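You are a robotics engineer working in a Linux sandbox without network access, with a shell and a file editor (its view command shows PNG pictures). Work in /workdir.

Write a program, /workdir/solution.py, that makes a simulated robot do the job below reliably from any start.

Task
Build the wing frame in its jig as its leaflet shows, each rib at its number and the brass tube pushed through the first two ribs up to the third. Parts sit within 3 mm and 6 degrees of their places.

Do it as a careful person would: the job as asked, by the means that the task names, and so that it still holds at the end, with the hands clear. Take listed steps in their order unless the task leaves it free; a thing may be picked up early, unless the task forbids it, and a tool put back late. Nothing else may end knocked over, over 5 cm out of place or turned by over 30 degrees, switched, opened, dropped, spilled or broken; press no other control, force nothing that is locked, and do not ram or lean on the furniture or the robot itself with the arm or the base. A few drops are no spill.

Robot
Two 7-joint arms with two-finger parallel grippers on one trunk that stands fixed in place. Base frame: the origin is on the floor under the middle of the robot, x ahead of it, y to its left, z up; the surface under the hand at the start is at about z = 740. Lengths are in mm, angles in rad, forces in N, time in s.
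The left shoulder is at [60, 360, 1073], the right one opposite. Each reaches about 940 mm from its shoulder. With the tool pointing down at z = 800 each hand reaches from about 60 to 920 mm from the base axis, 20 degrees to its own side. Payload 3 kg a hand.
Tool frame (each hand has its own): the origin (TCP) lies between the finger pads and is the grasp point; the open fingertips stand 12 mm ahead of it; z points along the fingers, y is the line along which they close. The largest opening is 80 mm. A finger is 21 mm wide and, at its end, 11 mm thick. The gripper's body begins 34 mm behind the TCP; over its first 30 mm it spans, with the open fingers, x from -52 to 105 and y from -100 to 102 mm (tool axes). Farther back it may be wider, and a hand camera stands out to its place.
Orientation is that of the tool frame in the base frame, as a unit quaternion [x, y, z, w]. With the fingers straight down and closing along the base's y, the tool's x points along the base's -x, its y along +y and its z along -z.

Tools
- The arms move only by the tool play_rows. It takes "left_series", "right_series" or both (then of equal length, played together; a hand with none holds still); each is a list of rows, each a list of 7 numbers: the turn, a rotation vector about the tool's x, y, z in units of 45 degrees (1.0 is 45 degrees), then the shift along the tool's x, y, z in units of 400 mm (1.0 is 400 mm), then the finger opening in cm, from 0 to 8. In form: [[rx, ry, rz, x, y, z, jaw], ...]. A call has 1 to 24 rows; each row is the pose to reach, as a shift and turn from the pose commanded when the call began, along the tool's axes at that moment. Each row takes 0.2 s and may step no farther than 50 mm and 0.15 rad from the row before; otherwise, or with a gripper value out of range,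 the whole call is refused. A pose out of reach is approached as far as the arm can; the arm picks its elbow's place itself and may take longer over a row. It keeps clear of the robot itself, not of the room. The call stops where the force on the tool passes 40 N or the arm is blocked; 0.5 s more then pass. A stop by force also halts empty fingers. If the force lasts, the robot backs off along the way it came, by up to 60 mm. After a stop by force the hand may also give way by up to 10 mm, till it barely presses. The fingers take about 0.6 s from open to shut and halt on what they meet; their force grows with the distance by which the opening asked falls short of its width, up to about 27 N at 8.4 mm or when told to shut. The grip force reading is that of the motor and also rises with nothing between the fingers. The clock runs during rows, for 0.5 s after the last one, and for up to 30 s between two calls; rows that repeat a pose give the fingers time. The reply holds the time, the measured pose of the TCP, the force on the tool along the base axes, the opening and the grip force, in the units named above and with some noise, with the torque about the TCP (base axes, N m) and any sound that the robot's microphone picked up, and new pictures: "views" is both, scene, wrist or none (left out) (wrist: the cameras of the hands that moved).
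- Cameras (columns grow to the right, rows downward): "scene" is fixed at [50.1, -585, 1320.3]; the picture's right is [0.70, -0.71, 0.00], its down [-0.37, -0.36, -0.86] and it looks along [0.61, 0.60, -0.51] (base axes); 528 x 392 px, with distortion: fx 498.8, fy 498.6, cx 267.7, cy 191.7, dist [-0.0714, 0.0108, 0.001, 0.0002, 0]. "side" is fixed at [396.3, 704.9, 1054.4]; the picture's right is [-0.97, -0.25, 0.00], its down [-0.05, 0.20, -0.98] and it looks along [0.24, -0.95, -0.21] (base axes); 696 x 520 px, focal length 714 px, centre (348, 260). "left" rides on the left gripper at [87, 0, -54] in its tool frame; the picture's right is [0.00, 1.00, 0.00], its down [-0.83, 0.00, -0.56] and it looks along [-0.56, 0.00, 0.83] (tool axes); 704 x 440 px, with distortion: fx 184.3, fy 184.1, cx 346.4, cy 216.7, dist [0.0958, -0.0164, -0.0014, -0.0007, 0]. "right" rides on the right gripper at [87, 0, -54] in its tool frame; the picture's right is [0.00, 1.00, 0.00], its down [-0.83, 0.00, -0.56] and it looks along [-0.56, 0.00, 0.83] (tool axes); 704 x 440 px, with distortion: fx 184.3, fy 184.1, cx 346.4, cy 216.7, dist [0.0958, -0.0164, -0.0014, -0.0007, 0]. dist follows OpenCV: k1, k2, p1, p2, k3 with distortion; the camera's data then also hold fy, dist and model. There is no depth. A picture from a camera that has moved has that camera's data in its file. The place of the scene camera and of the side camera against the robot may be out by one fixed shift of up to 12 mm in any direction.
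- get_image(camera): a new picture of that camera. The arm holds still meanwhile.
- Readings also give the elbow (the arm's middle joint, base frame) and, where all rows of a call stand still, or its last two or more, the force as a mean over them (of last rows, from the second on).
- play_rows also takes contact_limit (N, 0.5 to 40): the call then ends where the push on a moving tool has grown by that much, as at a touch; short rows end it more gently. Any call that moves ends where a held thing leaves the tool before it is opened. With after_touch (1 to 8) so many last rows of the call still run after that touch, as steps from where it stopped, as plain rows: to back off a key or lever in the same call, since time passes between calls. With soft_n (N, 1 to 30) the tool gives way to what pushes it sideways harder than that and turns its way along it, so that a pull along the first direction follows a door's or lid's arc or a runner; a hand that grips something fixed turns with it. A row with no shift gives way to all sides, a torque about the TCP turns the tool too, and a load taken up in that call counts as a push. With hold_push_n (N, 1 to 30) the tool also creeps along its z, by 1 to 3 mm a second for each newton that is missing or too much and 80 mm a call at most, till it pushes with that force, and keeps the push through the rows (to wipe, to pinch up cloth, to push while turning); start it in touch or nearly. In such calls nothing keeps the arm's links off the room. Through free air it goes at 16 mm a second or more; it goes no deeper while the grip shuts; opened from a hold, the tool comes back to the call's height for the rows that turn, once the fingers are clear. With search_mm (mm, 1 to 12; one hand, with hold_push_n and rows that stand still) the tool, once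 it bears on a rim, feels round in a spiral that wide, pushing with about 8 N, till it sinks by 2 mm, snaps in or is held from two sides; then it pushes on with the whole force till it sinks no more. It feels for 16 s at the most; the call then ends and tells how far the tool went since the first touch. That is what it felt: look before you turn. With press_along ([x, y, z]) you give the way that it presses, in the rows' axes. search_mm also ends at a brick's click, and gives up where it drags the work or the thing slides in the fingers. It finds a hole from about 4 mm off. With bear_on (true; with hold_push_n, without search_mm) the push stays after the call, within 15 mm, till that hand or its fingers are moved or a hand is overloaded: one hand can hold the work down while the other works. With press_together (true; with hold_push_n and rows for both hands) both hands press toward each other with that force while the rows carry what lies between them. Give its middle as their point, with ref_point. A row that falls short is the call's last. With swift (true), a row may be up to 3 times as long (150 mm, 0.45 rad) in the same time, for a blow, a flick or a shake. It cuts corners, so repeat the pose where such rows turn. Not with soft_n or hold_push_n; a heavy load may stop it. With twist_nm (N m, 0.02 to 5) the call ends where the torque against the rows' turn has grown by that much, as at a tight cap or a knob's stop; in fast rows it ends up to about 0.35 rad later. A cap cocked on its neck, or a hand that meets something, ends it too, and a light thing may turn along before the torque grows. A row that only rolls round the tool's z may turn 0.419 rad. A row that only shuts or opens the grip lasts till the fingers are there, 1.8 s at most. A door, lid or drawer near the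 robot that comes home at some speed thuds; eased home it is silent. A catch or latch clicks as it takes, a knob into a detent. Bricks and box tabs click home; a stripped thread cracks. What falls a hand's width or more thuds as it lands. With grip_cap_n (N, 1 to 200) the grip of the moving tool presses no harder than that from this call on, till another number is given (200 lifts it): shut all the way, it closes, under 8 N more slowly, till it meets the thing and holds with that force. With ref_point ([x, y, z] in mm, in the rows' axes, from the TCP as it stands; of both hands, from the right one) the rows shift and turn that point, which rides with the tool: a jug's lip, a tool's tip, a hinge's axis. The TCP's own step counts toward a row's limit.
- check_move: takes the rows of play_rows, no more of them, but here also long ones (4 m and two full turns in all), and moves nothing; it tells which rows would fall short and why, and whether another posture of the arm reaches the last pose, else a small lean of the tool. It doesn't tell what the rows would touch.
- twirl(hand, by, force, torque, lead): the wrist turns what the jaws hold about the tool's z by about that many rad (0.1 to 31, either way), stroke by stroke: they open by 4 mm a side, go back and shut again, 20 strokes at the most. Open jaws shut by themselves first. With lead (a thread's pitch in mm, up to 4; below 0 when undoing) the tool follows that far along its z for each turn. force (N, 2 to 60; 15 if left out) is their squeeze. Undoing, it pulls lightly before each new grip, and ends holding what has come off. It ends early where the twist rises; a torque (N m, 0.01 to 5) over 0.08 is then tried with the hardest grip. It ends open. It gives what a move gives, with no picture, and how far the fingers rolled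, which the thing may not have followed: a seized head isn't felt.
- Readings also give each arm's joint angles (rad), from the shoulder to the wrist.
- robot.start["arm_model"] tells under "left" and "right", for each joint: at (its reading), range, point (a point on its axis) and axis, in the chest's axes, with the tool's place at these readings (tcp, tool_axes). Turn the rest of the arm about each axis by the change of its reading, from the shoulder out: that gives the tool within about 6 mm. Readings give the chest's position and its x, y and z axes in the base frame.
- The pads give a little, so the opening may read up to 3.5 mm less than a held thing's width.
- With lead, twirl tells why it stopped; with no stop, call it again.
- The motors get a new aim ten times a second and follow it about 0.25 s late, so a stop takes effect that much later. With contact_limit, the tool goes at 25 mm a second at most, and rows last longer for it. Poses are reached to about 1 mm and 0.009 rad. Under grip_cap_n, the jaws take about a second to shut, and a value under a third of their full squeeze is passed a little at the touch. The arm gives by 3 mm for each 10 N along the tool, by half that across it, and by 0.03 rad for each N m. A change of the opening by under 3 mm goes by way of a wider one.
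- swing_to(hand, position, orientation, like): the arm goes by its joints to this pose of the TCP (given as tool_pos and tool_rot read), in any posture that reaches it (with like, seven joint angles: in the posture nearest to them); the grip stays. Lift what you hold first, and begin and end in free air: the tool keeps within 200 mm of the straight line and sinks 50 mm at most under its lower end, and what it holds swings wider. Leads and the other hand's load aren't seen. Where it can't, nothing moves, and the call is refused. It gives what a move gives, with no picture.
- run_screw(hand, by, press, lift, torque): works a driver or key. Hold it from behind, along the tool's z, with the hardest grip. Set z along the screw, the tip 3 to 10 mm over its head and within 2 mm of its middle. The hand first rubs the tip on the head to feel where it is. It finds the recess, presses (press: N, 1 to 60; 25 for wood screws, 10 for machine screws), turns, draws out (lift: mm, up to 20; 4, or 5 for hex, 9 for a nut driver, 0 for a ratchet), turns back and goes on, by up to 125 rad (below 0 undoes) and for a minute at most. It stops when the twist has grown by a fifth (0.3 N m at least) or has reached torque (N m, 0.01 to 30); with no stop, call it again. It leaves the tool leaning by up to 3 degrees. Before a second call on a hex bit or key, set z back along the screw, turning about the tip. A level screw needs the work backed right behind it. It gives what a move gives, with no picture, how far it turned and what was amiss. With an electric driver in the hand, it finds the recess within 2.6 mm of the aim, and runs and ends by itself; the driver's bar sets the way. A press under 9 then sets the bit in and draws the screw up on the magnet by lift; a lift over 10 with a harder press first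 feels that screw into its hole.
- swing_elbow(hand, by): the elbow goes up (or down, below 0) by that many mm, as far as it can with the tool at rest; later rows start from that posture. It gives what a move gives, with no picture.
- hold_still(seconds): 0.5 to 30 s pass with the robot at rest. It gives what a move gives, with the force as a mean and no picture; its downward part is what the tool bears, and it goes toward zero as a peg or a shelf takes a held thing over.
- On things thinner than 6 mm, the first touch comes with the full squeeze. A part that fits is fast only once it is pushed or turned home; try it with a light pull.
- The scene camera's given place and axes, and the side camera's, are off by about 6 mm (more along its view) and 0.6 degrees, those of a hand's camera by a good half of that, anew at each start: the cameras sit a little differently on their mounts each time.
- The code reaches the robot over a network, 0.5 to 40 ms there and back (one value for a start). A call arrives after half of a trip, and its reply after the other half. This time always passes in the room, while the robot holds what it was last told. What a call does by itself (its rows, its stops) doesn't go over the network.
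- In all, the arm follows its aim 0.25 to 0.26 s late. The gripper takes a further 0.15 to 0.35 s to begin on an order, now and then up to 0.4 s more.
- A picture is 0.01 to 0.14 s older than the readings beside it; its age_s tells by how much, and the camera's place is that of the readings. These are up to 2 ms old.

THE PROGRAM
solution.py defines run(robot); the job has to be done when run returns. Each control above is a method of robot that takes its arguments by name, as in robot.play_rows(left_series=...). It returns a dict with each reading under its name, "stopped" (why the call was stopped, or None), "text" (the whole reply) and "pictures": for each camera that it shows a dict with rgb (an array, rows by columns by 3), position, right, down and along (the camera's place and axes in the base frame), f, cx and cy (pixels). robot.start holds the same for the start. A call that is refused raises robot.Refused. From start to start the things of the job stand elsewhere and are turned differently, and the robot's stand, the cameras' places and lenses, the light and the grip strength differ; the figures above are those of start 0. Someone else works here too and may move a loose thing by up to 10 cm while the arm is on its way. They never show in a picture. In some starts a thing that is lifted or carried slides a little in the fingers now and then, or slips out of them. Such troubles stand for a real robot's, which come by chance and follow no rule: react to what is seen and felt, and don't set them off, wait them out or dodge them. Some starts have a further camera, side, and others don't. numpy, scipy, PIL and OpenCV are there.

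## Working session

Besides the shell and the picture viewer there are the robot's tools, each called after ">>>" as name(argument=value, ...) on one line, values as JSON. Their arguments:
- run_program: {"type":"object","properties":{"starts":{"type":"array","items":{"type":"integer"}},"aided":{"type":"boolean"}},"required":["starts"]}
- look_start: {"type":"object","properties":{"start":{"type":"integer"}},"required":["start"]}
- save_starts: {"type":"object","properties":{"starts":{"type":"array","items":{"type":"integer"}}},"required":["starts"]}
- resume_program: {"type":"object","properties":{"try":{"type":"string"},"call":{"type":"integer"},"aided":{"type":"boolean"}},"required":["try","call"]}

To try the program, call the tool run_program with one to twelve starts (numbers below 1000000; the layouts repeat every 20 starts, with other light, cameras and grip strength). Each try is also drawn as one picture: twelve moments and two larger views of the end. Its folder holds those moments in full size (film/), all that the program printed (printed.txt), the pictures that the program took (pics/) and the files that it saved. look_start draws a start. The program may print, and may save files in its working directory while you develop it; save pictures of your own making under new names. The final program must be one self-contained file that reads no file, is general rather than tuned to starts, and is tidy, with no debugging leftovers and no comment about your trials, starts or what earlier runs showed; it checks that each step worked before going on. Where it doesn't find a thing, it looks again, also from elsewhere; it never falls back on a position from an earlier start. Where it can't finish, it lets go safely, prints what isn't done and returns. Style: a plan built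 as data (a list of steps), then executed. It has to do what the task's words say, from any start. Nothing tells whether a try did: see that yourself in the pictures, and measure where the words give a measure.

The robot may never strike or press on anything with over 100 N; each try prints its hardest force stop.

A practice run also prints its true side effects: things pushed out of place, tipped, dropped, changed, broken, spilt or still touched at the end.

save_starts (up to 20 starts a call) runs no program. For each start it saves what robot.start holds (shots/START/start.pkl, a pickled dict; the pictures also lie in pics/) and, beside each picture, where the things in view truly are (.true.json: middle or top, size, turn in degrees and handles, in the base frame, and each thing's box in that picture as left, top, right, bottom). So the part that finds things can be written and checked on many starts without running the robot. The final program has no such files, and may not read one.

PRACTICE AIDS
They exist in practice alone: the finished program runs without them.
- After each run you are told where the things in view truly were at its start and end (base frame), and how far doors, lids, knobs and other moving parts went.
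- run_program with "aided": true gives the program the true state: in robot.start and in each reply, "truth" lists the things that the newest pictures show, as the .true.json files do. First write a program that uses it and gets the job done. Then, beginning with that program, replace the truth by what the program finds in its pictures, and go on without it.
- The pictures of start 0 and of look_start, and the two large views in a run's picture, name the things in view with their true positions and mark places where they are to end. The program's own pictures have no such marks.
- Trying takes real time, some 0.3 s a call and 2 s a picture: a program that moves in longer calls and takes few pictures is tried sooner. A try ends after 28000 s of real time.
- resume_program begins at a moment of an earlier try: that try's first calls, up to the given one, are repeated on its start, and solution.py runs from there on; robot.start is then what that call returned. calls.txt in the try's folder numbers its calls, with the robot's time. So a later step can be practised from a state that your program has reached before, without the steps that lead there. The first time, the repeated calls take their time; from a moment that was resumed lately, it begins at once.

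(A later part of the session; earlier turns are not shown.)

```bash
cd /workdir; cat src/g_steps.py src/h_plan.py
```

```text
# ---------------------------------------------------------------- handling the parts

NUDGED = (2.0, 2.0, 0.5, 0.05, 0.05, 1.0)
IN_HAND = (0.5, 0.3, 5.0, 0.2, 0.3, 0.2)
IN_PLACE = (2.0, 2.0, 4.0, 1.5, 3.0, 2.0)
# Where else to try, in mm to two sides, when a part does not go in at once.
POKES = ((0, 0), (-1, 0), (1, 0), (0, 1), (0, -1), (-2, 0), (2, 0), (0, 2), (0, -2))
# Where a strip's cradle nearest to the tip lies, from the strip's middle.
LAST_CRADLE = -103.0
# How far the tube stands out beyond its place when it meets ribs 1 and 2.
AT_FIRST_RIB, AT_SECOND_RIB = 88.0, 44.0
# The fingers that feed the tube have room up to this far from the middle of its place.
LET_GO_AT = 59.5


def overlooks(place):
    """Poses from which a hand's camera sees the place, the nearest first."""
    return [camera_pose(place + (-back, aside, up), yaw, lean)
            for back, up, lean in ((30, 170, -15), (90, 150, 0), (150, 150, 10))
            for aside, yaw in ((70, -20), (-70, 20), (0, 0))]


def close_views(bench, hand, part, tool, count=3):
    """Pictures from above a pose of the tool and from both sides of it, and of a strip's ends."""
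    spots = [moved(tool @ pose((-20, aside, 0)), up * UP)
             for up, asides in ((70, (60, -60, 0)), (120, (-110, 110, 30, -30))) for aside in asides]
    views = bench.look_from(hand, spots + overlooks(part.middle), count)
    if not views:
        raise Setback(f"the {part.name} cannot be seen from near")
    if part.kind == "strip":
        for end in (-STRIP_HALF, STRIP_HALF):
            shift = apply(part.pose, (end, 0, 0)) - apply(tool, (CAMERA[0], 0, 0))
            views += bench.look_from(hand, [moved(tool, shift * (1, 1, 0) + (-back, 0, up))
                                            for back, up in ((40, 70), (80, 90), (130, 130))], 1)
    return views


def study(bench, part, hand, tool):
    """Takes a close look at the part and its neighbours."""
    views, expected = close_views(bench, hand, part, tool), part.pose
    if bench.fit_loose(views, part, [expected]) < 0.7:
        bench.spot(views, part, [expected], 12, np.arange(-12, 13, 2) if part.kind in ("block", "tube") else [0], 3)
        if part.kind == "rib" or bench.fit_loose(views, part, [part.pose]) < 0.6:
            raise Setback(f"the {part.name} is not where it was")
    for other in bench.known(part, bench.leaflet, bench.jig, *bench.built):
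        if distance(part.shape, part.pose, other.bulk, other.pose, 25) < 25:
            bench.fit(views, other, STANDING if other.kind == "fixture" else LYING)


def last_look(bench, hand, part):
    """Makes sure that the part, as far as the hand can see it, is still there."""
    view, seen, others = hand.look(), replace(part), bench.known(part)
    share = fit([view], seen, LYING, others)
    note("last look", part.name, share, len(outline_samples(view, part, others)[0]), inverse(part.pose) @ seen.pose)
    if len(outline_samples(view, part, others)[0]) > 15 and (share < 0.4 or np.linalg.norm((seen.pose - part.pose)[:3, 3]) > 4):
        raise Setback(f"the {part.name} has moved")


def shove(bench, part, push):
    hand, start = push.hand, push.start
    bench.travel(hand, moved(start, 35 * UP), push.opening)
    last_look(bench, hand, part)
    bench.tried.append(start)
    hand.settle_on(moved(start, (7 if push.on_top else 14) * UP))
    touched = hand.feel(moved(start, -3 * push.on_top * UP), 2.0, 1.0)
    amiss = (hand.tool - start)[2, 3] > 3 or push.on_top and not touched
    note("shove down", touched, (hand.tool - start)[:3, 3], hand.force)
    if not amiss:
        if push.on_top:
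            hand.drag(push.shift)
        else:
            if not touched:
                hand.settle_on(start)
            hand.feel(moved(hand.aim, push.shift), 6.0, 2.0)
        note("shoved", (hand.tool - start)[:3, 3], push.shift, hand.force)
        gone = (hand.tool - start)[:3, 3] * (1, 1, 0)
        part.pose = moved(part.pose, gone - 2 * unit(gone))
    hand.go(moved(hand.aim, 4 * UP), hand.aim @ pose((0, 0, -40)))
    if amiss:
        raise Setback(f"the fingers did not get to the {part.name}")


def make_room(bench, strip):
    """Pulls a strip toward the front of the stick holder as far as there is room; tells whether there was any."""
    shifts = free_shifts(bench, strip, forward(strip), 1, 14) if strip.pose is not None else []
    push = choose_push(bench, strip, shifts[-2]) if len(shifts) > 5 else None
    if push:
        shove(bench, strip, push)
    return bool(push)


def pick(bench, part, grip):
    hand, tool = grip.hand, grip.tool
    above = tool @ pose((0, 0, inverse(grip.hold)[2, 3] - part.shape.high[2] - 20))
    bench.travel(hand, moved(above, 15 * UP), round(grip.opening))
    last_look(bench, hand, part)
    hand.settle_on(above)
    if hand.feel(tool, 2.5, 1.5) and (hand.tool - tool)[2, 3] > 2.5:
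        note("blocked", inverse(tool) @ hand.tool, hand.force)
        hand.go(above)
        raise Setback(f"the fingers met something beside the {part.name}")
    hand.settle_on(tool)
    hand.set_jaw(0, grip_cap_n=HANDLING[part.kind].force)
    middle = (inverse(grip.hold)[0, 3], 0, part.shape.high[2] / 2)
    offset = apply(inverse(hand.tool) @ part.pose, middle) - apply(grip.hold, middle)
    note("gripped", part.name, hand.gap, offset, hand.force)
    if not max(0.7, width_of(part) - 4) < hand.gap < width_of(part) + 1.5:
        hand.set_jaw(round(grip.opening))
        hand.go(above)
        raise Setback(f"the fingers missed the {part.name}")
    hand.load, hand.hold, hand.origin = part, moved(grip.hold, offset * (1, 0, 1)), hand.tool
    hand.go(moved(hand.aim, 35 * UP), step=10.0)


def let_go(hand):
    part, hand.load = hand.load, None
    hand.set_jaw(width_of(part) + RELEASE)
    hand.go(moved(hand.aim, 35 * UP), step=10.0)


def lower(bench, hand, tool):
    """Brings the held part down till it touches; gives how far above the tool's pose that is."""
    bench.travel(hand, moved(tool, 40 * UP))
    hand.settle_on(moved(tool, 24 * UP))
    hand.feel(moved(tool, -1.5 * UP), 1.5, 1.5)
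    note("lowered", inverse(tool) @ hand.tool, hand.force)
    return (hand.tool - tool)[2, 3]


def fetch(bench, part, stations):
    """Gets the part into a hand that can take it to the stations; gives that hand."""
    if part.pose is None:
        raise Setback(f"the {part.name} was not found")
    for _ in range(6):
        route = choose_route(bench, part, stations)
        if route:
            study(bench, part, route.grip.hand, moved(route.grip.tool, (part.pose - route.source)[:3, 3]))
            route = choose_route(bench, part, stations)
        if not route:
            strips = [other for other in bench.known(part, *bench.built) if other.kind == "strip"]
            if not any(make_room(bench, strip) for strip in sorted(strips, key=lambda strip: strip.middle[0])):
                raise Setback(f"there is no room to grip the {part.name}")
            continue
        if route.push:
            shove(bench, part, route.push)
            continue
        hand, part.pose = route.grip.hand, route.source
        pick(bench, part, route.grip)
        if route.grip.rest is None:
            return hand
        if lower(bench, hand, route.grip.rest @ inverse(hand.hold)) > 4:
            raise Setback(f"the {part.name} could not be set down")
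        let_go(hand)
        part.pose = route.grip.rest
    raise Setback(f"the {part.name} could not be brought into reach")


def check_hold(bench, hand):
    """Looks at the jig, and at whether the held part has slid down in the fingers."""
    view, part = hand.look(), hand.load
    if bench.fit([view], bench.jig, NUDGED) < 0.6:
        raise Setback("the jig is not where it was")
    seen = replace(part)
    share = fit([view], seen, IN_HAND, bench.known(part), (9, 6, 3, 2))
    sunk = (seen.pose - part.pose)[2, 3]
    note("HOLD", part.name, share, sunk, hand.gap)
    if share > 0.6 and sunk < -1.5:
        part.pose = moved(part.pose, sunk * UP)
        hand.hold = inverse(hand.tool) @ part.pose


def slope_of(strip):
    """The angle at which a strip lies on its last cradle with its root end just over the stop."""
    return np.degrees((strip.stop + 2) / (STRIP_HALF - LAST_CRADLE))


def landing(bench, part):
    """Where a part is set down. A strip lands tip end first and short of the tip block, which is easily tipped."""
    if part.kind != "strip":
        return bench.home(part)
    return bench.home(part) @ pose((LAST_CRADLE + 4, 0, 0), y=-slope_of(part)) @ pose((-LAST_CRADLE, 0, 0))


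def slides_in(bench, hand):
    """Slides the landed strip up to the tip block, then lays its root end down; tells whether it met the block."""
    strip = hand.load
    way, slope = -bench.home(strip)[:3, 0], slope_of(strip)
    hand.play([moved(hand.aim, (1.4 + np.radians(slope) * (STRIP_HALF + LAST_CRADLE)) * UP)] * 2)
    met = hand.press(way, 2.5, 9)
    tip = strip.pose @ pose((-STRIP_HALF, 0, 0))
    note("slid", met, inverse(bench.home(strip)) @ tip, hand.force @ bench.home(strip)[:3, :3])
    if met:
        hand.bear(hand.path(hand.aim, tip @ pose(y=slope) @ inverse(tip) @ hand.aim, 1.0, ease=False), way, 2.0)
        note("levelled", inverse(bench.home(strip)) @ strip.pose, hand.force @ bench.home(strip)[:3, :3])
        hand.press(-UP, 4.5, 6)
        note("pressed", inverse(bench.home(strip)) @ strip.pose, hand.force @ bench.home(strip)[:3, :3])
    return met


def seat(bench, hand):
    """Presses the held part into its place, feeling round for the way in if it catches."""
    part = hand.load
    bench.travel(hand, moved(landing(bench, part) @ inverse(hand.hold), 32 * UP))
    check_hold(bench, hand)
    goal = landing(bench, part)
    entry = next((up for up in range(8, 26) if bench.fits(part.shape, moved(goal, up * UP), 3.0, part)), 26)
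    for along, across in (poke for poke in POKES if part.kind != "strip" or not poke[0]):
        start = moved(goal @ pose((along, across, 0)), entry * UP) @ inverse(hand.hold)
        hand.settle_on(start)
        hand.press(-UP, 4.5, entry + 3)
        note("poke", along, across, entry, inverse(goal) @ part.pose, hand.force @ goal[:3, :3])
        if (start - hand.tool)[2, 3] > entry - 3.2 and (part.kind != "strip" or slides_in(bench, hand)):
            return let_go(hand)
        hand.go(moved(hand.aim, (start - hand.tool)[2, 3] * UP), step=10.0)
    raise Setback(f"the {part.name} does not go into its place")


def thread(bench, hand):
    """Feeds the held tube through ribs 1 and 2 as far as the fingers have room."""
    tube = hand.load

    def tool_at(out, first=(0, 0), second=(0, 0)):
        """The tool's pose when the tube aims this far beside and above the two holes."""
        aside, up = np.subtract(first, second) / (AT_FIRST_RIB - AT_SECOND_RIB)
        line = twist((AT_FIRST_RIB - TUBE_HALF, first[0], first[1] + 0.2, 0, -up, aside))
        return bench.home(tube) @ line @ pose((out - AT_FIRST_RIB + TUBE_HALF, 0, 0)) @ inverse(hand.hold)

    def enters(face, end, *aims):
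        for _ in range(3):
            if not hand.feel(tool_at(face + 3, *aims), 3.5, 1.5):
                hand.settle_on(tool_at(face + 3, *aims))
                stopped = hand.feel(tool_at(end, *aims), 2.0, 0.6)
                note("fed", face, aims, stopped, inverse(bench.home(tube)) @ tube.pose, hand.force)
                return not stopped
            note("rubs", inverse(bench.home(tube)) @ tube.pose, hand.force)
        return False

    bench.travel(hand, moved(tool_at(AT_FIRST_RIB + 8), 30 * UP))
    check_hold(bench, hand)
    hand.go(tool_at(AT_FIRST_RIB + 8), step=12)
    last = LET_GO_AT - inverse(hand.hold)[0, 3]
    try:
        first = next((poke for poke in POKES if enters(AT_FIRST_RIB, AT_FIRST_RIB - 6, poke, poke)), None)
        if first is None or not any(enters(AT_SECOND_RIB, last, first, np.add(first, poke)) for poke in POKES):
            raise Setback("the tube does not go through the ribs")
    except Setback:
        hand.go(moved(hand.aim, (tool_at(AT_FIRST_RIB + 8) - hand.aim)[:3, 3] * (1, 1, 0)), step=3)
        raise
    let_go(hand)


def push_home(bench, hand, tube):
    """Pushes the tube's end with the shut fingers till its other end is at rib 3."""
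    def tool_at(out):
        return bench.home(tube) @ tool_pose((TUBE_HALF + 10.9 + out, 0, 6.5))

    out = (inverse(bench.home(tube)) @ tube.pose)[0, 3]
    bench.travel(hand, moved(tool_at(out + 9), 30 * UP), 0)
    hand.go(tool_at(out + 9), step=12)
    hand.settle_on(tool_at(out + 7))
    for end, limit in ((3, 3.0), (0.3, 1.5)):
        stopped = hand.feel(tool_at(end), limit, 1.0)
        note("pushed", stopped, inverse(tool_at(0)) @ hand.tool, hand.force)
    out = -(inverse(tool_at(0)) @ hand.tool)[0, 3]
    tube.pose = bench.home(tube) @ pose((out, 0, 0))
    hand.go(tool_at(out + 8), moved(tool_at(out + 8), 35 * UP), step=10)


def is_in_place(bench, views, part):
    """Measures where the part is; it is in place if its ends are near enough to theirs."""
    share = bench.fit(views, part, IN_PLACE)
    off = inverse(bench.home(part)) @ part.pose
    ends = np.array([(part.shape.low[0], 0, 0), (part.shape.high[0], 0, 0)])
    miss = np.abs(apply(off, ends) - ends).max(0)
    note("PLACED", part.name, share, off, miss)
    return share > 0.6 and np.all(miss < (3.5, 2.5, 2.5))


def confirm(bench, hand, part):
    views = close_views(bench, hand, part, moved(hand.aim, -42 * UP), 2)
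    bench.fit(views, bench.jig, NUDGED)
    if not is_in_place(bench, views, part):
        raise Setback(f"the {part.name} is not in its place")
    bench.built.append(part)
    part.pose = bench.home(part)


# ---------------------------------------------------------------- the plan

def look_around(bench):
    if not bench.calibrated:
        bench.survey()


def lay(bench, name, aside=None):
    """Lays a part in its place in the jig, after pulling the strip aside that would be in its way."""
    part = bench.things[name]
    if aside:
        make_room(bench, bench.things[aside])
    hand = fetch(bench, part, [bench.home(part), landing(bench, part)])
    seat(bench, hand)
    confirm(bench, hand, part)


def join(bench, name):
    tube = bench.things[name]
    hand = fetch(bench, tube, [bench.home(tube) @ pose((out, 0, 0)) for out in (AT_SECOND_RIB - 2, AT_FIRST_RIB + 8)])
    thread(bench, hand)
    push_home(bench, hand, tube)
    confirm(bench, hand, tube)


def inspect(bench):
    """Looks over the finished frame from three sides."""
    views = []
    for y in (130, 20, -90):
        views += bench.look_from(bench.hands[0], [bench.jig.pose @ pose((0, y, 0)) @ camera_pose(*view) for view in JIG_VIEWS[1:4]])
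    bench.fit(views, bench.jig, NUDGED)
    amiss = [part.name for part in bench.built if not is_in_place(bench, views, part)]
    if amiss:
        raise Setback("not in place: " + ", ".join(amiss))


@dataclass(frozen=True)
class Step:
    words: str
    action: object
    arguments: tuple = ()


PLAN = [
    Step("find the jig and the parts", look_around),
    Step("set the tip block on its pins", lay, ("tip block",)),
    Step("lay the lower spar", lay, ("lower spar",)),
    Step("lay the leading edge", lay, ("leading edge",)),
    Step("lay the trailing edge", lay, ("trailing edge", "upper spar")),
    *(Step(f"stand rib {number} at its number", lay, (f"rib {number}",)) for number in range(1, 8)),
    Step("lay the upper spar", lay, ("upper spar",)),
    Step("push the tube through ribs 1 and 2 up to rib 3", join, ("tube",)),
    Step("check the whole frame", inspect),
]
TRIES = 4


def empty_hands(bench):
    """Puts whatever the hands still hold back where it came from."""
    for hand in bench.hands:
        if hand.load:
            hand.set_jaw(0)
            if hand.gap > 1:
                lower(bench, hand, hand.origin)
                let_go(hand)
            hand.load = None


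def carry_out(bench, step):
    """Tries the step, and again after a fresh look at everything; tells whether it worked."""
    for attempt in range(TRIES):
        try:
            if attempt:
                stand_clear(bench)
                bench.survey()
            note("STEP", step.words, attempt)
            step.action(bench, *step.arguments)
            return True
        except Exception as trouble:
            note("SETBACK", trouble, "" if isinstance(trouble, Setback) else traceback.format_exc())
            print(f"{step.words}: {trouble}")
    return False


def stand_clear(bench):
    """Lets go and takes both hands away from the work."""
    for action in (empty_hands, *(functools.partial(Bench.park, hand=hand) for hand in bench.hands)):
        try:
            action(bench)
        except Exception as trouble:
            print(f"standing clear: {trouble}")


def run(robot):
    bench = Bench(robot)
    undone = list(itertools.dropwhile(lambda step: carry_out(bench, step), PLAN))
    stand_clear(bench)
    print("Not done: " + "; ".join(step.words for step in undone) if undone else "The wing frame is built.")
```

```bash
cd /workdir; cat dev/hook.py dev/build.sh dev/log.sh dev/ed.py dev/off.py dev/t34.py dev/sh.py; ls runs | tail -30
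```

```text
import pickle, traceback
SEEN = {}; BENCH = []
ALIAS = {"wing jig": "jig", "brass joiner tube": "tube", **{o + " rib": f"rib {k + 1}" for k, o in enumerate("first second third fourth fifth sixth seventh".split())}}
def watch(truth):
    truth = truth["things"] if isinstance(truth, dict) else truth
    B = BENCH[0]
    for t in truth:
        if "centre" not in t: continue
        name = ALIAS.get(t["name"], t["name"].replace("balsa ", "")); c = np.array(t["centre"], float)
        mid = lambda th: apply(th.pose, (th.shape.low + th.shape.high) / 2)
        if name == "spruce spar":
            if B.things["lower spar"].pose is None or B.things["upper spar"].pose is None: continue
            name = min(("lower spar", "upper spar"), key=lambda n: np.linalg.norm(mid(B.things[n]) - c))
        th = B.things.get(name); old = SEEN.get(name); new = np.r_[c, t.get("yaw", 0), t.get("tilt", 0)]
        held = any(h.load is th for h in B.hands) and th is not None
        if held: note("T-held", name, (c - mid(th)) @ th.pose[:3, :3], new[3:])
        elif old is not None and (np.linalg.norm(old[:3] - c) > 2.5 or abs(old[4] - new[4]) > 2): note("T-moved", name, old, new)
        else:
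            if old is not None: continue
        SEEN[name] = new
class Spy:
    def __init__(self, robot): self.r = robot; self.start = robot.start; self.Refused = robot.Refused
    def __getattr__(self, name):
        f = getattr(self.r, name)
        def g(**k):
            CALLS[0] += 1
            rep = f(**k)
            if rep.get("stopped") and "as much as was asked" not in rep["stopped"]: note("stopped", rep["stopped"])
            if "sound" in rep["text"].lower() or "heard" in rep["text"].lower(): note("SOUND", [l for l in rep["text"].split("\n") if "sound" in l.lower() or "heard" in l.lower()])
            if rep.get("truth") and name == "get_image":
                try: watch(rep["truth"])
                except Exception as e: note("watch failed", e)
            return rep
        return g
def save(bench, tag):
    st = dict(poses={n: t.pose for n, t in bench.things.items()}, built=[t.name for t in bench.built], calls=CALLS[0], mat=bench.mat,
              hands=[dict(aim=h.aim, tool=h.tool, gap=h.gap, jaw=h.jaw, mount_error=h.mount_error, hold=h.hold, origin=h.origin, load=h.load and h.load.name) for h in bench.hands])
    pickle.dump(st, open("state_%d.pkl" % CALLS[0], "wb")); note("STATE", tag)
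def restore(robot, path):
    st = pickle.load(open(path, "rb")); spy = Spy(robot)
    spy.start = {f'{s}_{k}': v for s in ('left', 'right') for k, v in dict(tool_pos=[0, 0, 0], tool_rot=[0, 1, 0, 0], finger_gap=80, ft_force=[0, 0, 0], **{"joint angles": [0, 0, 0, 2.3, 0, 0.9, 0]}).items()}
    bench = Bench(spy); CALLS[0] = st["calls"]; bench.calibrated = True
    bench.mat = st.get("mat", box((500, 998), (-450, st["poses"]["jig"][1, 3] + 413), (740,)))
    for n, p in st["poses"].items(): bench.things[n].pose = p
    bench.built = [bench.things[n] for n in st["built"]]
    for h, d in zip(bench.hands, st["hands"]):
        h.__dict__.update(d); h.load = d["load"] and bench.things[d["load"]]
    return bench
_seat = seat
def seat(bench, hand):
    save(bench, "seat " + hand.load.name); return _seat(bench, hand)
_carry_out = carry_out
def carry_out(bench, step):
    if step.arguments and bench.things[step.arguments[0]] in bench.built: return True
    if bench.calibrated: save(bench, step.words)
    return _carry_out(bench, step)
RESUME = None; main = None
def run(robot):
    bench = restore(robot, RESUME) if RESUME else Bench(Spy(robot))
    BENCH.append(bench)
    if main:
        try:
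            if not RESUME: bench.survey()
            main(bench)
        except Exception: note(traceback.format_exc())
        return
    undone = list(itertools.dropwhile(lambda step: carry_out(bench, step), PLAN))
    stand_clear(bench)
    note("UNDONE", [s.words for s in undone]); print("UNDONE", len(undone))
cd /workdir; cat src/*.py dev/notes.py dev/hook.py > solution.py; echo "$1" >> solution.py; python -m py_compile solution.py
# usage: log.sh run [pattern to drop]
cut -c1-${W:-170} /workdir/runs/$1*/log.txt | grep -v -E "^ *[0-9]+ #[0-9]+ (${2:-spot|fit|face})"
def sub(f,a,b,n=1):
    import glob
    f=glob.glob('/workdir/src/'+f+'_*.py')[0] if len(f)==1 else f
    s=open(f).read(); assert a in s,(f,a); open(f,'w').write(s.replace(a,b) if n==0 else s.replace(a,b,n))
def cut(f,a,b,new):
    import glob
    f=glob.glob('/workdir/src/'+f+'_*.py')[0] if len(f)==1 else f
    s=open(f).read(); i=s.index(a); j=s.index(b,i+1) if b else len(s); open(f,'w').write(s[:i]+new+s[j:])
import sys,json,glob,os,pickle,types,time
import numpy as np, cv2
from PIL import Image
np.set_printoptions(precision=2,suppress=True,linewidth=170)
def src(chunks='abcde'):
    return ''.join(open(f).read() for f in sorted(glob.glob('/workdir/src/*.py')) if os.path.basename(f)[0] in chunks)
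def mod(chunks='abcdefgh'):
    m=types.ModuleType('sol'); sys.modules['sol']=m; t=src(chunks)+open('/workdir/dev/notes.py').read().replace('open("log.txt", "w")','__import__("sys").stdout'); open('/tmp/sol.py','w').write(t); exec(compile(t,'/tmp/sol.py','exec'),m.__dict__); return m
MOUNT=None
def views(S,run,hands=None,gap=80):
    hands=hands or {s:types.SimpleNamespace(side=s,gap=gap,tool=None,mount_error=np.eye(4)) for s in ('left','right')}
    M=S.twist(np.array([87,0,-53.4,-0.467,-0.468,1.519])); out=[]
    for f in sorted(glob.glob(run+'/pics/*.png')):
        n=os.path.basename(f)[:-4]; side=n.split('_')[1]
        if side not in hands or n.startswith('000'): continue
        p=json.load(open(f[:-4]+'.json')); p['rgb']=np.array(Image.open(f).convert('RGB'))
        G=S.pose(p['position']); G[:3,:3]=np.transpose([p['right'],p['down'],p['along']])
        hands[side].tool=G@S.inverse(M)
        v=S.View(hands[side],p); v.name=n; out.append(v)
    return out
def grid(ims,cols,f='/workdir/pics/sheet.png'):
    ims=[np.clip(i,0,255).astype(np.uint8) for i in ims]; h=max(i.shape[0] for i in ims); w=max(i.shape[1] for i in ims)
    ims=[np.pad(i,((0,h+2-i.shape[0]),(0,w+2-i.shape[1]),(0,0))) for i in ims]
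    while len(ims)%cols: ims.append(0*ims[0])
    Image.fromarray(np.vstack([np.hstack(ims[i:i+cols]) for i in range(0,len(ims),cols)])).save(f)
def overlay(S,v,things,others=(),sc=2,mask=False):
    im=cv2.resize((255*(v.rgb/255.)**0.75).astype(np.uint8),None,fx=sc,fy=sc,interpolation=cv2.INTER_CUBIC)
    if mask:
        m=cv2.resize(v.clear,None,fx=sc,fy=sc,interpolation=cv2.INTER_NEAREST); im[m==0]=(im[m==0]*[1,.6,1]).astype(np.uint8)
    for t in things:
        smp=S.outline_samples(v,t,[o for o in others if o is not t]); p,px,n,g=S.find_edges(v,t,smp,2,False)
        uv=v.project(S.apply(t.pose,p)); g=g&(abs(np.sum((px-uv)*n,1))<1)
        for u,k in zip(uv,g): cv2.circle(im,tuple(np.round((u+.5)*sc-.5).astype(int)),1,(0,255,255) if k else (255,0,0),-1)
    return im
from off import *
from layouts import Rb
def state(S,path):
    st=pickle.load(open('/workdir/runs/'+path,'rb')); B=S.Bench(Rb)
    for n,p in st['poses'].items(): B.things[n].pose=p
    B.built=[B.things[n] for n in st['built']]; B.calibrated=True; B.mat=st.get("mat",S.box((500,998),(-450,st["poses"]["jig"][1,3]+413),(740,)))
    for h,d in zip(B.hands,st['hands']): h.__dict__.update(d); h.load=d['load'] and B.things[d['load']]
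    return B
if __name__=='__main__':
    S=mod('abcdefg')
    B=state(S,'026_start32/'+os.path.basename(glob.glob('/workdir/runs/026_start32/state_*')[0])); p=B.things['tip block']
    print(S._fmt(B.leaflet.pose),S._fmt(p.pose))
    r=S.choose_route(B,p,[B.home(p)]); h=r.grip.hand; tool=S.moved(r.grip.tool,(p.pose-r.source)[:3,3]); print(S._fmt(tool))
    for back,up,asides in ((0, 70, (60, -60, 0)), (0, 120, (-110, 110, 30, -30)), (70, 90, (60, -60, 0)), (140, 110, (60, -60, 0))):
        for a in asides:
            t=S.moved(tool@S.pose((-20,a,0)),(-back,0,up)); print(back,up,a,'%.0f'%h.spare_reach(t),B.is_free(h,t,80),h.yaw(t))
import sys,glob
from off import *
run=sys.argv[1]; ims=[]; sc=float(os.environ.get('SC',1)); crop=eval(os.environ.get('CROP','None'))
for n in sys.argv[3:]:
    f=glob.glob(f'{run}/pics/{int(n):03d}_*.png')[0]; im=np.array(Image.open(f).convert('RGB'))
    if crop: im=im[crop[1]:crop[3],crop[0]:crop[2]]
    im=cv2.resize((255*(im/255.)**0.8).astype(np.uint8),None,fx=sc,fy=sc,interpolation=cv2.INTER_CUBIC); cv2.putText(im,n,(5,20),0,.7,(255,255,0),2); ims.append(im)
grid(ims,int(sys.argv[2]))
020_start2
021_start2
022_start3
022_start4
022_start5
022_start6
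022_start7
022_start9
023_start2
024_start16
025_start20
025_start21
025_start28
025_start32
025_start33
025_start36
026_start21
026_start32
026_start36
026_start5
027_start32
027_start33
027_start34
027_start36
027_start41
027_start5
028_start52
028_start56
028_start60
028_start61
```

```bash
cd /workdir; ls runs/028_start56/pics | tr '\n' ' ' | cut -c1-3000; echo; W=170 sh dev/log.sh 028_start56 'face|ribs|press |spot|fit|parked|drag' | sed -n '/rib 6/,$p' | head -70
```

```text
000_left.json 000_left.png 000_right.json 000_right.png 000_scene.json 000_scene.png 000_side.json 000_side.png 007_right.json 007_right.png 009_right.json 009_right.png 011_right.json 011_right.png 019_left.json 019_left.png 021_left.json 021_left.png 023_left.json 023_left.png 027_left.json 027_left.png 029_left.json 029_left.png 033_left.json 033_left.png 041_right.json 041_right.png 043_right.json 043_right.png 046_right.json 046_right.png 048_right.json 048_right.png 052_right.json 052_right.png 059_left.json 059_left.png 067_right.json 067_right.png 069_right.json 069_right.png 072_right.json 072_right.png 079_right.json 079_right.png 095_right.json 095_right.png 097_right.json 097_right.png 099_right.json 099_right.png 102_right.json 102_right.png 120_right.json 120_right.png 136_right.json 136_right.png 138_right.json 138_right.png 142_right.json 142_right.png 144_right.json 144_right.png 146_right.json 146_right.png 148_right.json 148_right.png 151_right.json 151_right.png 155_right.json 155_right.png 166_right.json 166_right.png 181_right.json 181_right.png 183_right.json 183_right.png 186_right.json 186_right.png 189_right.json 189_right.png 192_right.json 192_right.png 194_right.json 194_right.png 197_right.json 197_right.png 199_right.json 199_right.png 202_right.json 202_right.png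 206_right.json 206_right.png 224_right.json 224_right.png 226_right.json 226_right.png 228_right.json 228_right.png 230_right.json 230_right.png 233_right.json 233_right.png 236_right.json 236_right.png 252_right.json 252_right.png 275_right.json 275_right.png 277_right.json 277_right.png 279_right.json 279_right.png 282_right.json 282_right.png 285_right.json 285_right.png 305_right.json 305_right.png 308_right.json 308_right.png 310_right.json 310_right.png 312_right.json 312_right.png 315_right.json 315_right.png 319_right.json 319_right.png 331_right.json 331_right.png 333_right.json 333_right.png 335_right.json 335_right.png 337_right.json 337_right.png 341_right.json 341_right.png 344_right.json 344_right.png 364_right.json 364_right.png 380_right.json 380_right.png 382_right.json 382_right.png 384_right.json 384_right.png 388_right.json 388_right.png 390_right.json 390_right.png 392_right.json 392_right.png 394_right.json 394_right.png 396_right.json 396_right.png 416_right.json 416_right.png 426_right.json 426_right.png 428_right.json 428_right.png 433_left.json 433_left.png 435_left.json 435_left.png 437_left.json 437_left.png 440_left.json 440_left.png 460_left.json 460_left.png 476_left.json 476_left.png 478_left.json 478_left.png 485_right.json 485_right.png 487_right.json 487_right.png 489_right.json 489_right.png 491_right.json 491_right.png 512_right.json 512_right.png 527_right.json 527_right.png 529_right.json 529_right.png 532_right.json 532_right.png 534_right.json 534_right.png 536_right.json 536_right.png 538_right.json 538_right.png 551_right.json 551_right.png 566_right.json 566_right.png 568_right.json 568_right.png 571_right.json 5

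  94 #46 found rib 6 0.98 [738.92 22.74 752.20 | 0.00 0.00 89.29]
  95 #46 found rib 7 0.95 [641.89 23.96 752.12 | 0.00 0.00 89.23]
  99 #46 found tip block 0.98 [842.12 0.45 740.07 | -0.00 0.00 79.60]
 100 #46 found tube 0.95 [755.36 -282.32 743.95 | -0.00 -0.00 86.07]
 102 #46 STATE set the tip block on its pins
 102 #46 STEP set the tip block on its pins 0
 113 #46 route tip block 30.12 R x-17 z18.0 l8 r5 o44 c17 drag:R y-155 l-28 by(-42 -24)
 138 #56 route tip block 30.02 R x-17 z18.0 l8 r5 o44 c17 drag:R y-155 l-28 by(-42 -24)
 153 #61 last look tip block 0.84 75 [-0.95 0.48 0.01 | 0.00 0.00 -0.29]
 155 #64 shove down True (0.53 0.29 -0.96) (0.30 0.70 -0.70)
 162 #70 shoved (-41.27 -24.41 -0.26) (-41.57 -24.00 0.00) (0.60 0.50 2.30)
 165 #71 route tip block 17.80 R x-17 z18.0 l8 r5 o44 c18 None
 170 #74 T-moved tip block (842.00 1.00 750.00 -10.00 0.00) (805.00 -22.00 750.00 -12.00 0.00)
 178 #78 route tip block 18.41 R x-17 z18.0 l8 r5 o44 c18 None
 181 #80 last look tip block 0.95 94 [-0.29 0.22 -0.07 | -0.00 0.00 0.06]
 190 #92 gripped tip block 30.00 (0.04 -0.32 -0.23) (-0.08 0.07 -0.03)
 192 #93 STATE seat tip block
 198 #96 T-held tip block (0.32 -0.41 -0.18) (-90.00 5.00)
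 198 #96 HOLD tip block 0.74 -1.01 30.00
 212 #107 poke 0 0 16 [0.22 0.54 -0.61 | 0.25 -0.26 -0.28] (-1.45 0.40 4.54)
 219 #111 T-moved tip block (627.00 -365.00 809.00 -90.00 5.00) (626.00 -365.00 777.00 -90.00 0.00)
 222 #113 PLACED tip block 0.98 [0.12 0.01 0.31 | 0.31 -0.10 -0.30] (0.12 0.28 0.40)
 222 #113 STATE lay the lower spar
 222 #113 STEP lay the lower spar 0
 224 #113 route lower spar 21.47 R x-56 z9.5 l0 r6 o11 c21 None
 241 #125 route lower spar 21.47 R x-56 z9.5 l0 r6 o11 c21 None
 247 #128 last look lower spar 0.95 93 [-0.08 0.11 -0.07 | -0.00 -0.00 0.05]
 254 #134 gripped lower spar 7.10 (0.60 0.27 -0.20) (0.18 0.12 -0.02)
 256 #135 STATE seat lower spar
 262 #138 T-held lower spar (0.38 0.52 0.12) (-90.00 5.00)
 263 #138 HOLD lower spar 0.92 -0.64 7.10
 269 #142 poke 0 0 8 [-0.18 -0.33 -0.59 | -0.19 0.16 -0.04] (-0.30 -0.09 4.47)
 275 #146 slid True [-147.54 -0.26 -1.59 | -0.03 -5.02 0.12] (3.02 0.35 0.14)
 278 #147 levelled [-1.21 0.04 -0.35 | -0.19 0.01 0.03] (0.50 0.90 3.70)
 280 #148 pressed [-1.21 -0.06 -0.35 | -0.19 0.01 0.03] (0.59 1.10 4.64)
 284 #152 T-moved lower spar (604.00 -200.00 811.00 -90.00 5.00) (605.00 -204.00 770.00 -90.00 0.00)
 295 #159 PLACED lower spar 0.98 [-0.88 0.39 0.68 | -0.51 -0.10 0.02] (0.88 0.44 0.93)
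 295 #159 STATE lay the leading edge
 295 #159 STEP lay the leading edge 0
 298 #159 route leading edge 25.48 R x-56 z9.5 l0 r9 o15 c15 rake:R y0 l8 by(-18 -0)
 319 #171 route leading edge 25.48 R x-56 z9.5 l0 r9 o15 c15 rake:R y0 l8 by(-18 -0)
 326 #175 last look leading edge 0.97 142 [-0.04 0.07 0.21 | -0.00 0.00 0.04]
 331 #180 shove down False (0.20 -0.55 -0.24) (0.40 0.80 0.10)
 336 #188 shoved (-18.00 -0.55 -0.44) (-18.00 -0.01 0.00) (0.30 -0.50 -0.70)
 339 #189 route leading edge 15.20 R x-56 z9.5 l0 r9 o15 c15 None
 343 #191 T-moved leading edge (846.00 -220.00 763.00 -90.00 0.00) (830.00 -220.00 763.00 -90.00 0.00)
 355 #200 route leading edge 15.20 R x-56 z9.5 l0 r9 o15 c15 None
 361 #203 last look leading edge 0.96 120 [0.07 -0.11 0.12 | 0.00 -0.00 -0.06]
 371 #214 gripped leading edge 7.20 (0.23 -0.08 0.62) (-0.15 0.21 1.70)
 374 #215 STATE seat leading edge
 382 #218 T-held leading edge (0.45 0.19 0.52) (-88.00 2.00)
 382 #218 HOLD leading edge 0.93 1.05 7.20
 396 #228 poke 0 0 9 [0.04 -0.37 -0.53 | -0.00 0.18 -0.05] (-0.29 0.71 4.55)
 405 #233 slid True [-149.90 0.04 -0.45 | -0.08 -2.19 0.03] (2.88 -0.64 -0.16)
 409 #234 levelled [-2.94 -0.00 -0.11 | -0.04 -0.08 0.03] (0.63 0.77 3.10)
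 411 #235 pressed [-2.97 -0.10 -0.27 | -0.03 0.08 0.03] (0.71 0.46 4.46)
 418 #239 T-moved leading edge (571.00 -200.00 809.00 -88.00 2.00) (571.00 -205.00 772.00 -87.00 0.00)
 429 #246 PLACED leading edge 0.98 [-1.72 -0.04 0.31 | 0.45 -0.06 0.00] (1.72 0.05 0.47)
 429 #246 STATE lay the trailing edge
 429 #246 STEP lay the trailing edge 0
 435 #249 last look upper spar 0.96 136 [-0.01 -0.99 -0.61 | 0.00 0.00 0.11]
 442 #257 shove down False (0.34 0.15 -0.24) (-0.90 0.40 -0.10)
 448 #265 shoved (-10.76 0.35 -0.04) (-11.00 0.01 0.00) (-0.90 0.10 0.00)
 453 #266 route trailing edge 25.64 R x-56 z9.5 l0 r6 o22 c13 drag:R y0 l20 by(-48 -0)
 458 #268 T-moved upper spar (800.00 -220.00 761.00 -90.00 0.00) (791.00 -220.00 761.00 -90.00 0.00)
 473 #277 route trailing edge 25.64 R x-56 z9.5 l0 r6 o22 c13 drag:R y0 l20 by(-48 -0)
 479 #281 last look trailing edge 0.96 131 [0.15 0.08 0.41 | -0.00 -0.00 0.08]
 485 #283 shove down True (0.29 0.16 -0.04) (-0.30 0.00 0.30)
 499 #289 shoved (-47.61 -0.14 0.56) (-48.00 -0.07 -0.00) (0.40 -0.10 2.30)
 503 #290 route trailing edge 20.04 R x-56 z9.5 l0 r3 o21 c10 rake:R y0 l8 by(-10 -0)
```

View /workdir/start0/pics/000_scene.png

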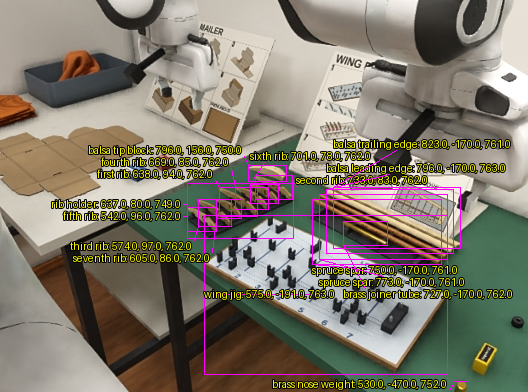

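```bash
cd /workdir; W=170 sh dev/log.sh 028_start56 'face|ribs|press |spot|fit|parked|drag' | sed -n '/STEP stand rib 6/,$p' | head -50; ls runs/028_start56/pics | tr '\n' ' ' | tail -c 1500; python dev/sh.py runs/028_start56 2 657 659 661 663
```

```text
 820 #564 STEP stand rib 6 at its number 0
 821 #564 route rib 6 7.69 R x20 z19.5 l8 r0 o16 c8 None
 828 #571 route rib 6 7.46 R x20 z19.5 l8 r0 o16 c7 None
 831 #573 last look rib 6 0.95 86 [0.33 0.06 -0.02 | 0.00 0.00 0.07]
 838 #588 gripped rib 6 3.20 (-0.17 -0.05 -0.40) (-0.21 0.01 0.20)
 839 #589 STATE seat rib 6
 842 #591 stopped stopped in row 9 (right hand): the held thing left the tool; the commanded pose is now the measured one
 842 #591 SHORT [624.30 -280.17 818.15 | 179.98 8.01 -179.98] [703.10 -61.70 834.90 | 179.97 7.96 -119.99] 198.41 time: 915.6 (0.28 0.75 0.17 1.64 -0.05 0.65 -0.62)
 842 #591 SETBACK the right hand stopped in row 9 (right hand): the held thing left the tool; the commanded pose is now the measured one 
 847 #596 T-moved rib 6 (739.00 43.00 762.00 -1.00 0.00) (721.00 22.00 758.00 0.00 67.00)
 873 #612 found upper spar 0.94 [790.70 -220.10 758.78 | 0.00 0.00 89.96]
 873 #612 found rib 6 0.12 [693.24 -78.85 815.75 | 0.04 0.03 62.45]
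 874 #612 found rib 7 0.98 [642.71 23.56 751.97 | 0.00 -0.00 89.39]
 875 #612 found tube 0.93 [755.20 -282.75 744.10 | 0.00 -0.00 86.22]
 876 #612 STEP stand rib 6 at its number 1
 876 #612 SETBACK the rib 6 was not found 
 907 #630 found upper spar 0.97 [791.15 -219.98 757.92 | -0.00 -0.00 89.94]
 908 #630 found rib 6 0.13 [693.47 -79.66 815.77 | 0.03 0.03 60.59]
 908 #630 found rib 7 0.90 [641.58 23.99 752.06 | 0.00 0.00 89.07]
 909 #630 found tube 0.94 [754.99 -282.42 743.82 | 0.00 -0.00 86.00]
 910 #630 STEP stand rib 6 at its number 2
 910 #630 SETBACK the rib 6 was not found 
 946 #651 found upper spar 0.98 [790.93 -220.04 757.88 | 0.00 -0.00 89.92]
 947 #651 found rib 6 0.08 [695.47 -78.05 815.83 | 0.03 0.03 60.70]
 947 #651 found rib 7 0.97 [642.67 23.75 752.13 | -0.00 0.00 89.30]
 949 #651 found tube 0.93 [755.06 -282.65 743.97 | 0.00 -0.00 86.06]
 950 #651 STEP stand rib 6 at its number 3
 950 #651 SETBACK the rib 6 was not found 
 954 #653 UNDONE (stand rib 6 at its number stand rib 7 at its number lay the upper spar push the tube through ribs 1 and 2 up to rib 3 check the whole frame)
28_right.json 428_right.png 433_left.json 433_left.png 435_left.json 435_left.png 437_left.json 437_left.png 440_left.json 440_left.png 460_left.json 460_left.png 476_left.json 476_left.png 478_left.json 478_left.png 485_right.json 485_right.png 487_right.json 487_right.png 489_right.json 489_right.png 491_right.json 491_right.png 512_right.json 512_right.png 527_right.json 527_right.png 529_right.json 529_right.png 532_right.json 532_right.png 534_right.json 534_right.png 536_right.json 536_right.png 538_right.json 538_right.png 551_right.json 551_right.png 566_right.json 566_right.png 568_right.json 568_right.png 571_right.json 571_right.png 573_right.json 573_right.png 575_right.json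 575_right.png 577_right.json 577_right.png 596_right.json 596_right.png 611_right.json 611_right.png 613_right.json 613_right.png 616_right.json 616_right.png 618_right.json 618_right.png 620_right.json 620_right.png 622_right.json 622_right.png 646_right.json 646_right.png 648_right.json 648_right.png 650_right.json 650_right.png 657_left.json 657_left.png 659_left.json 659_left.png 661_left.json 661_left.png 663_left.json 663_left.png 668_right.json 668_right.png 670_right.json 670_right.png 672_right.json 672_right.png 677_left.json 677_left.png 680_left.json 680_left.png 682_left.json 682_left.png 687_right.json 687_right.png 689_right.json 689_right.png 691_right.json 691_right.png 697_left.json 697_left.png 699_left.json 699_left.png 701_left.json 701_left.png 704_left.json 704_left.png 
```

```bash
cd /workdir; W=170 sh dev/log.sh 028_start61 'face|ribs|press |spot|fit|parked|drag|found' | sed -n '/STEP push the tube/,$p' | head -60
```

```text
 909 #689 STEP push the tube through ribs 1 and 2 up to rib 3 0
 915 #689 route tube 34.50 Lf x18 z9.0 l0 r0 o13 c20 drag:L y1 l0 by(2 75)
 937 #700 route tube 34.50 Lf x18 z9.0 l0 r0 o13 c20 drag:L y1 l0 by(2 75)
 942 #702 last look tube 0.93 102 [1.13 -0.58 -0.10 | -0.00 -0.00 0.28]
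 944 #704 shove down True (0.24 -0.13 -0.24) (-0.10 0.30 0.30)
 955 #713 shoved (1.94 74.47 -0.04) (2.16 74.97 0.00) (-0.20 -2.60 3.50)
 960 #714 route tube 24.00 Lf x18 z9.0 l0 r0 o11 c24 None
 964 #716 T-moved tube (755.00 -15.00 744.00 91.00 0.00) (757.00 59.00 744.00 91.00 0.00)
 972 #720 route tube 19.50 Lf x18 z9.0 l0 r0 o13 c20 None
 977 #723 last look tube 0.90 105 [0.19 0.36 -0.31 | 0.00 -0.00 -0.11]
 983 #735 gripped tube 7.00 (-0.05 -0.10 0.19) (0.15 0.05 -0.22)
 988 #739 T-held tube (0.96 0.18 -0.83) (90.00 1.00)
 988 #739 HOLD tube 0.84 0.76 7.00
 996 #749 fed 88.00 ((0 0) (0 0)) True [85.47 -0.26 0.03 | -0.10 -0.11 -0.09] (-0.70 -0.30 0.50)
1003 #757 fed 88.00 ((-1 0) (-1 0)) False [81.77 -0.96 0.53 | -0.10 -0.11 -0.09] (-0.20 0.30 -0.10)
1012 #763 fed 44.00 ((-1 0) (-1 0)) False [41.63 -0.80 -0.11 | -0.02 0.13 -0.09] (0.10 0.10 -0.10)
1014 #765 SETBACK no clear way for the left hand 
1019 #770 T-moved tube (627.00 151.00 805.00 90.00 1.00) (628.00 95.00 775.00 90.00 1.00)
1042 #784 STEP push the tube through ribs 1 and 2 up to rib 3 1
1043 #784 SETBACK there is no room to grip the tube 
1070 #800 STEP push the tube through ribs 1 and 2 up to rib 3 2
1070 #800 SETBACK there is no room to grip the tube 
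1101 #819 STEP push the tube through ribs 1 and 2 up to rib 3 3
1101 #819 SETBACK there is no room to grip the tube 
1108 #821 UNDONE (push the tube through ribs 1 and 2 up to rib 3 check the whole frame)
```

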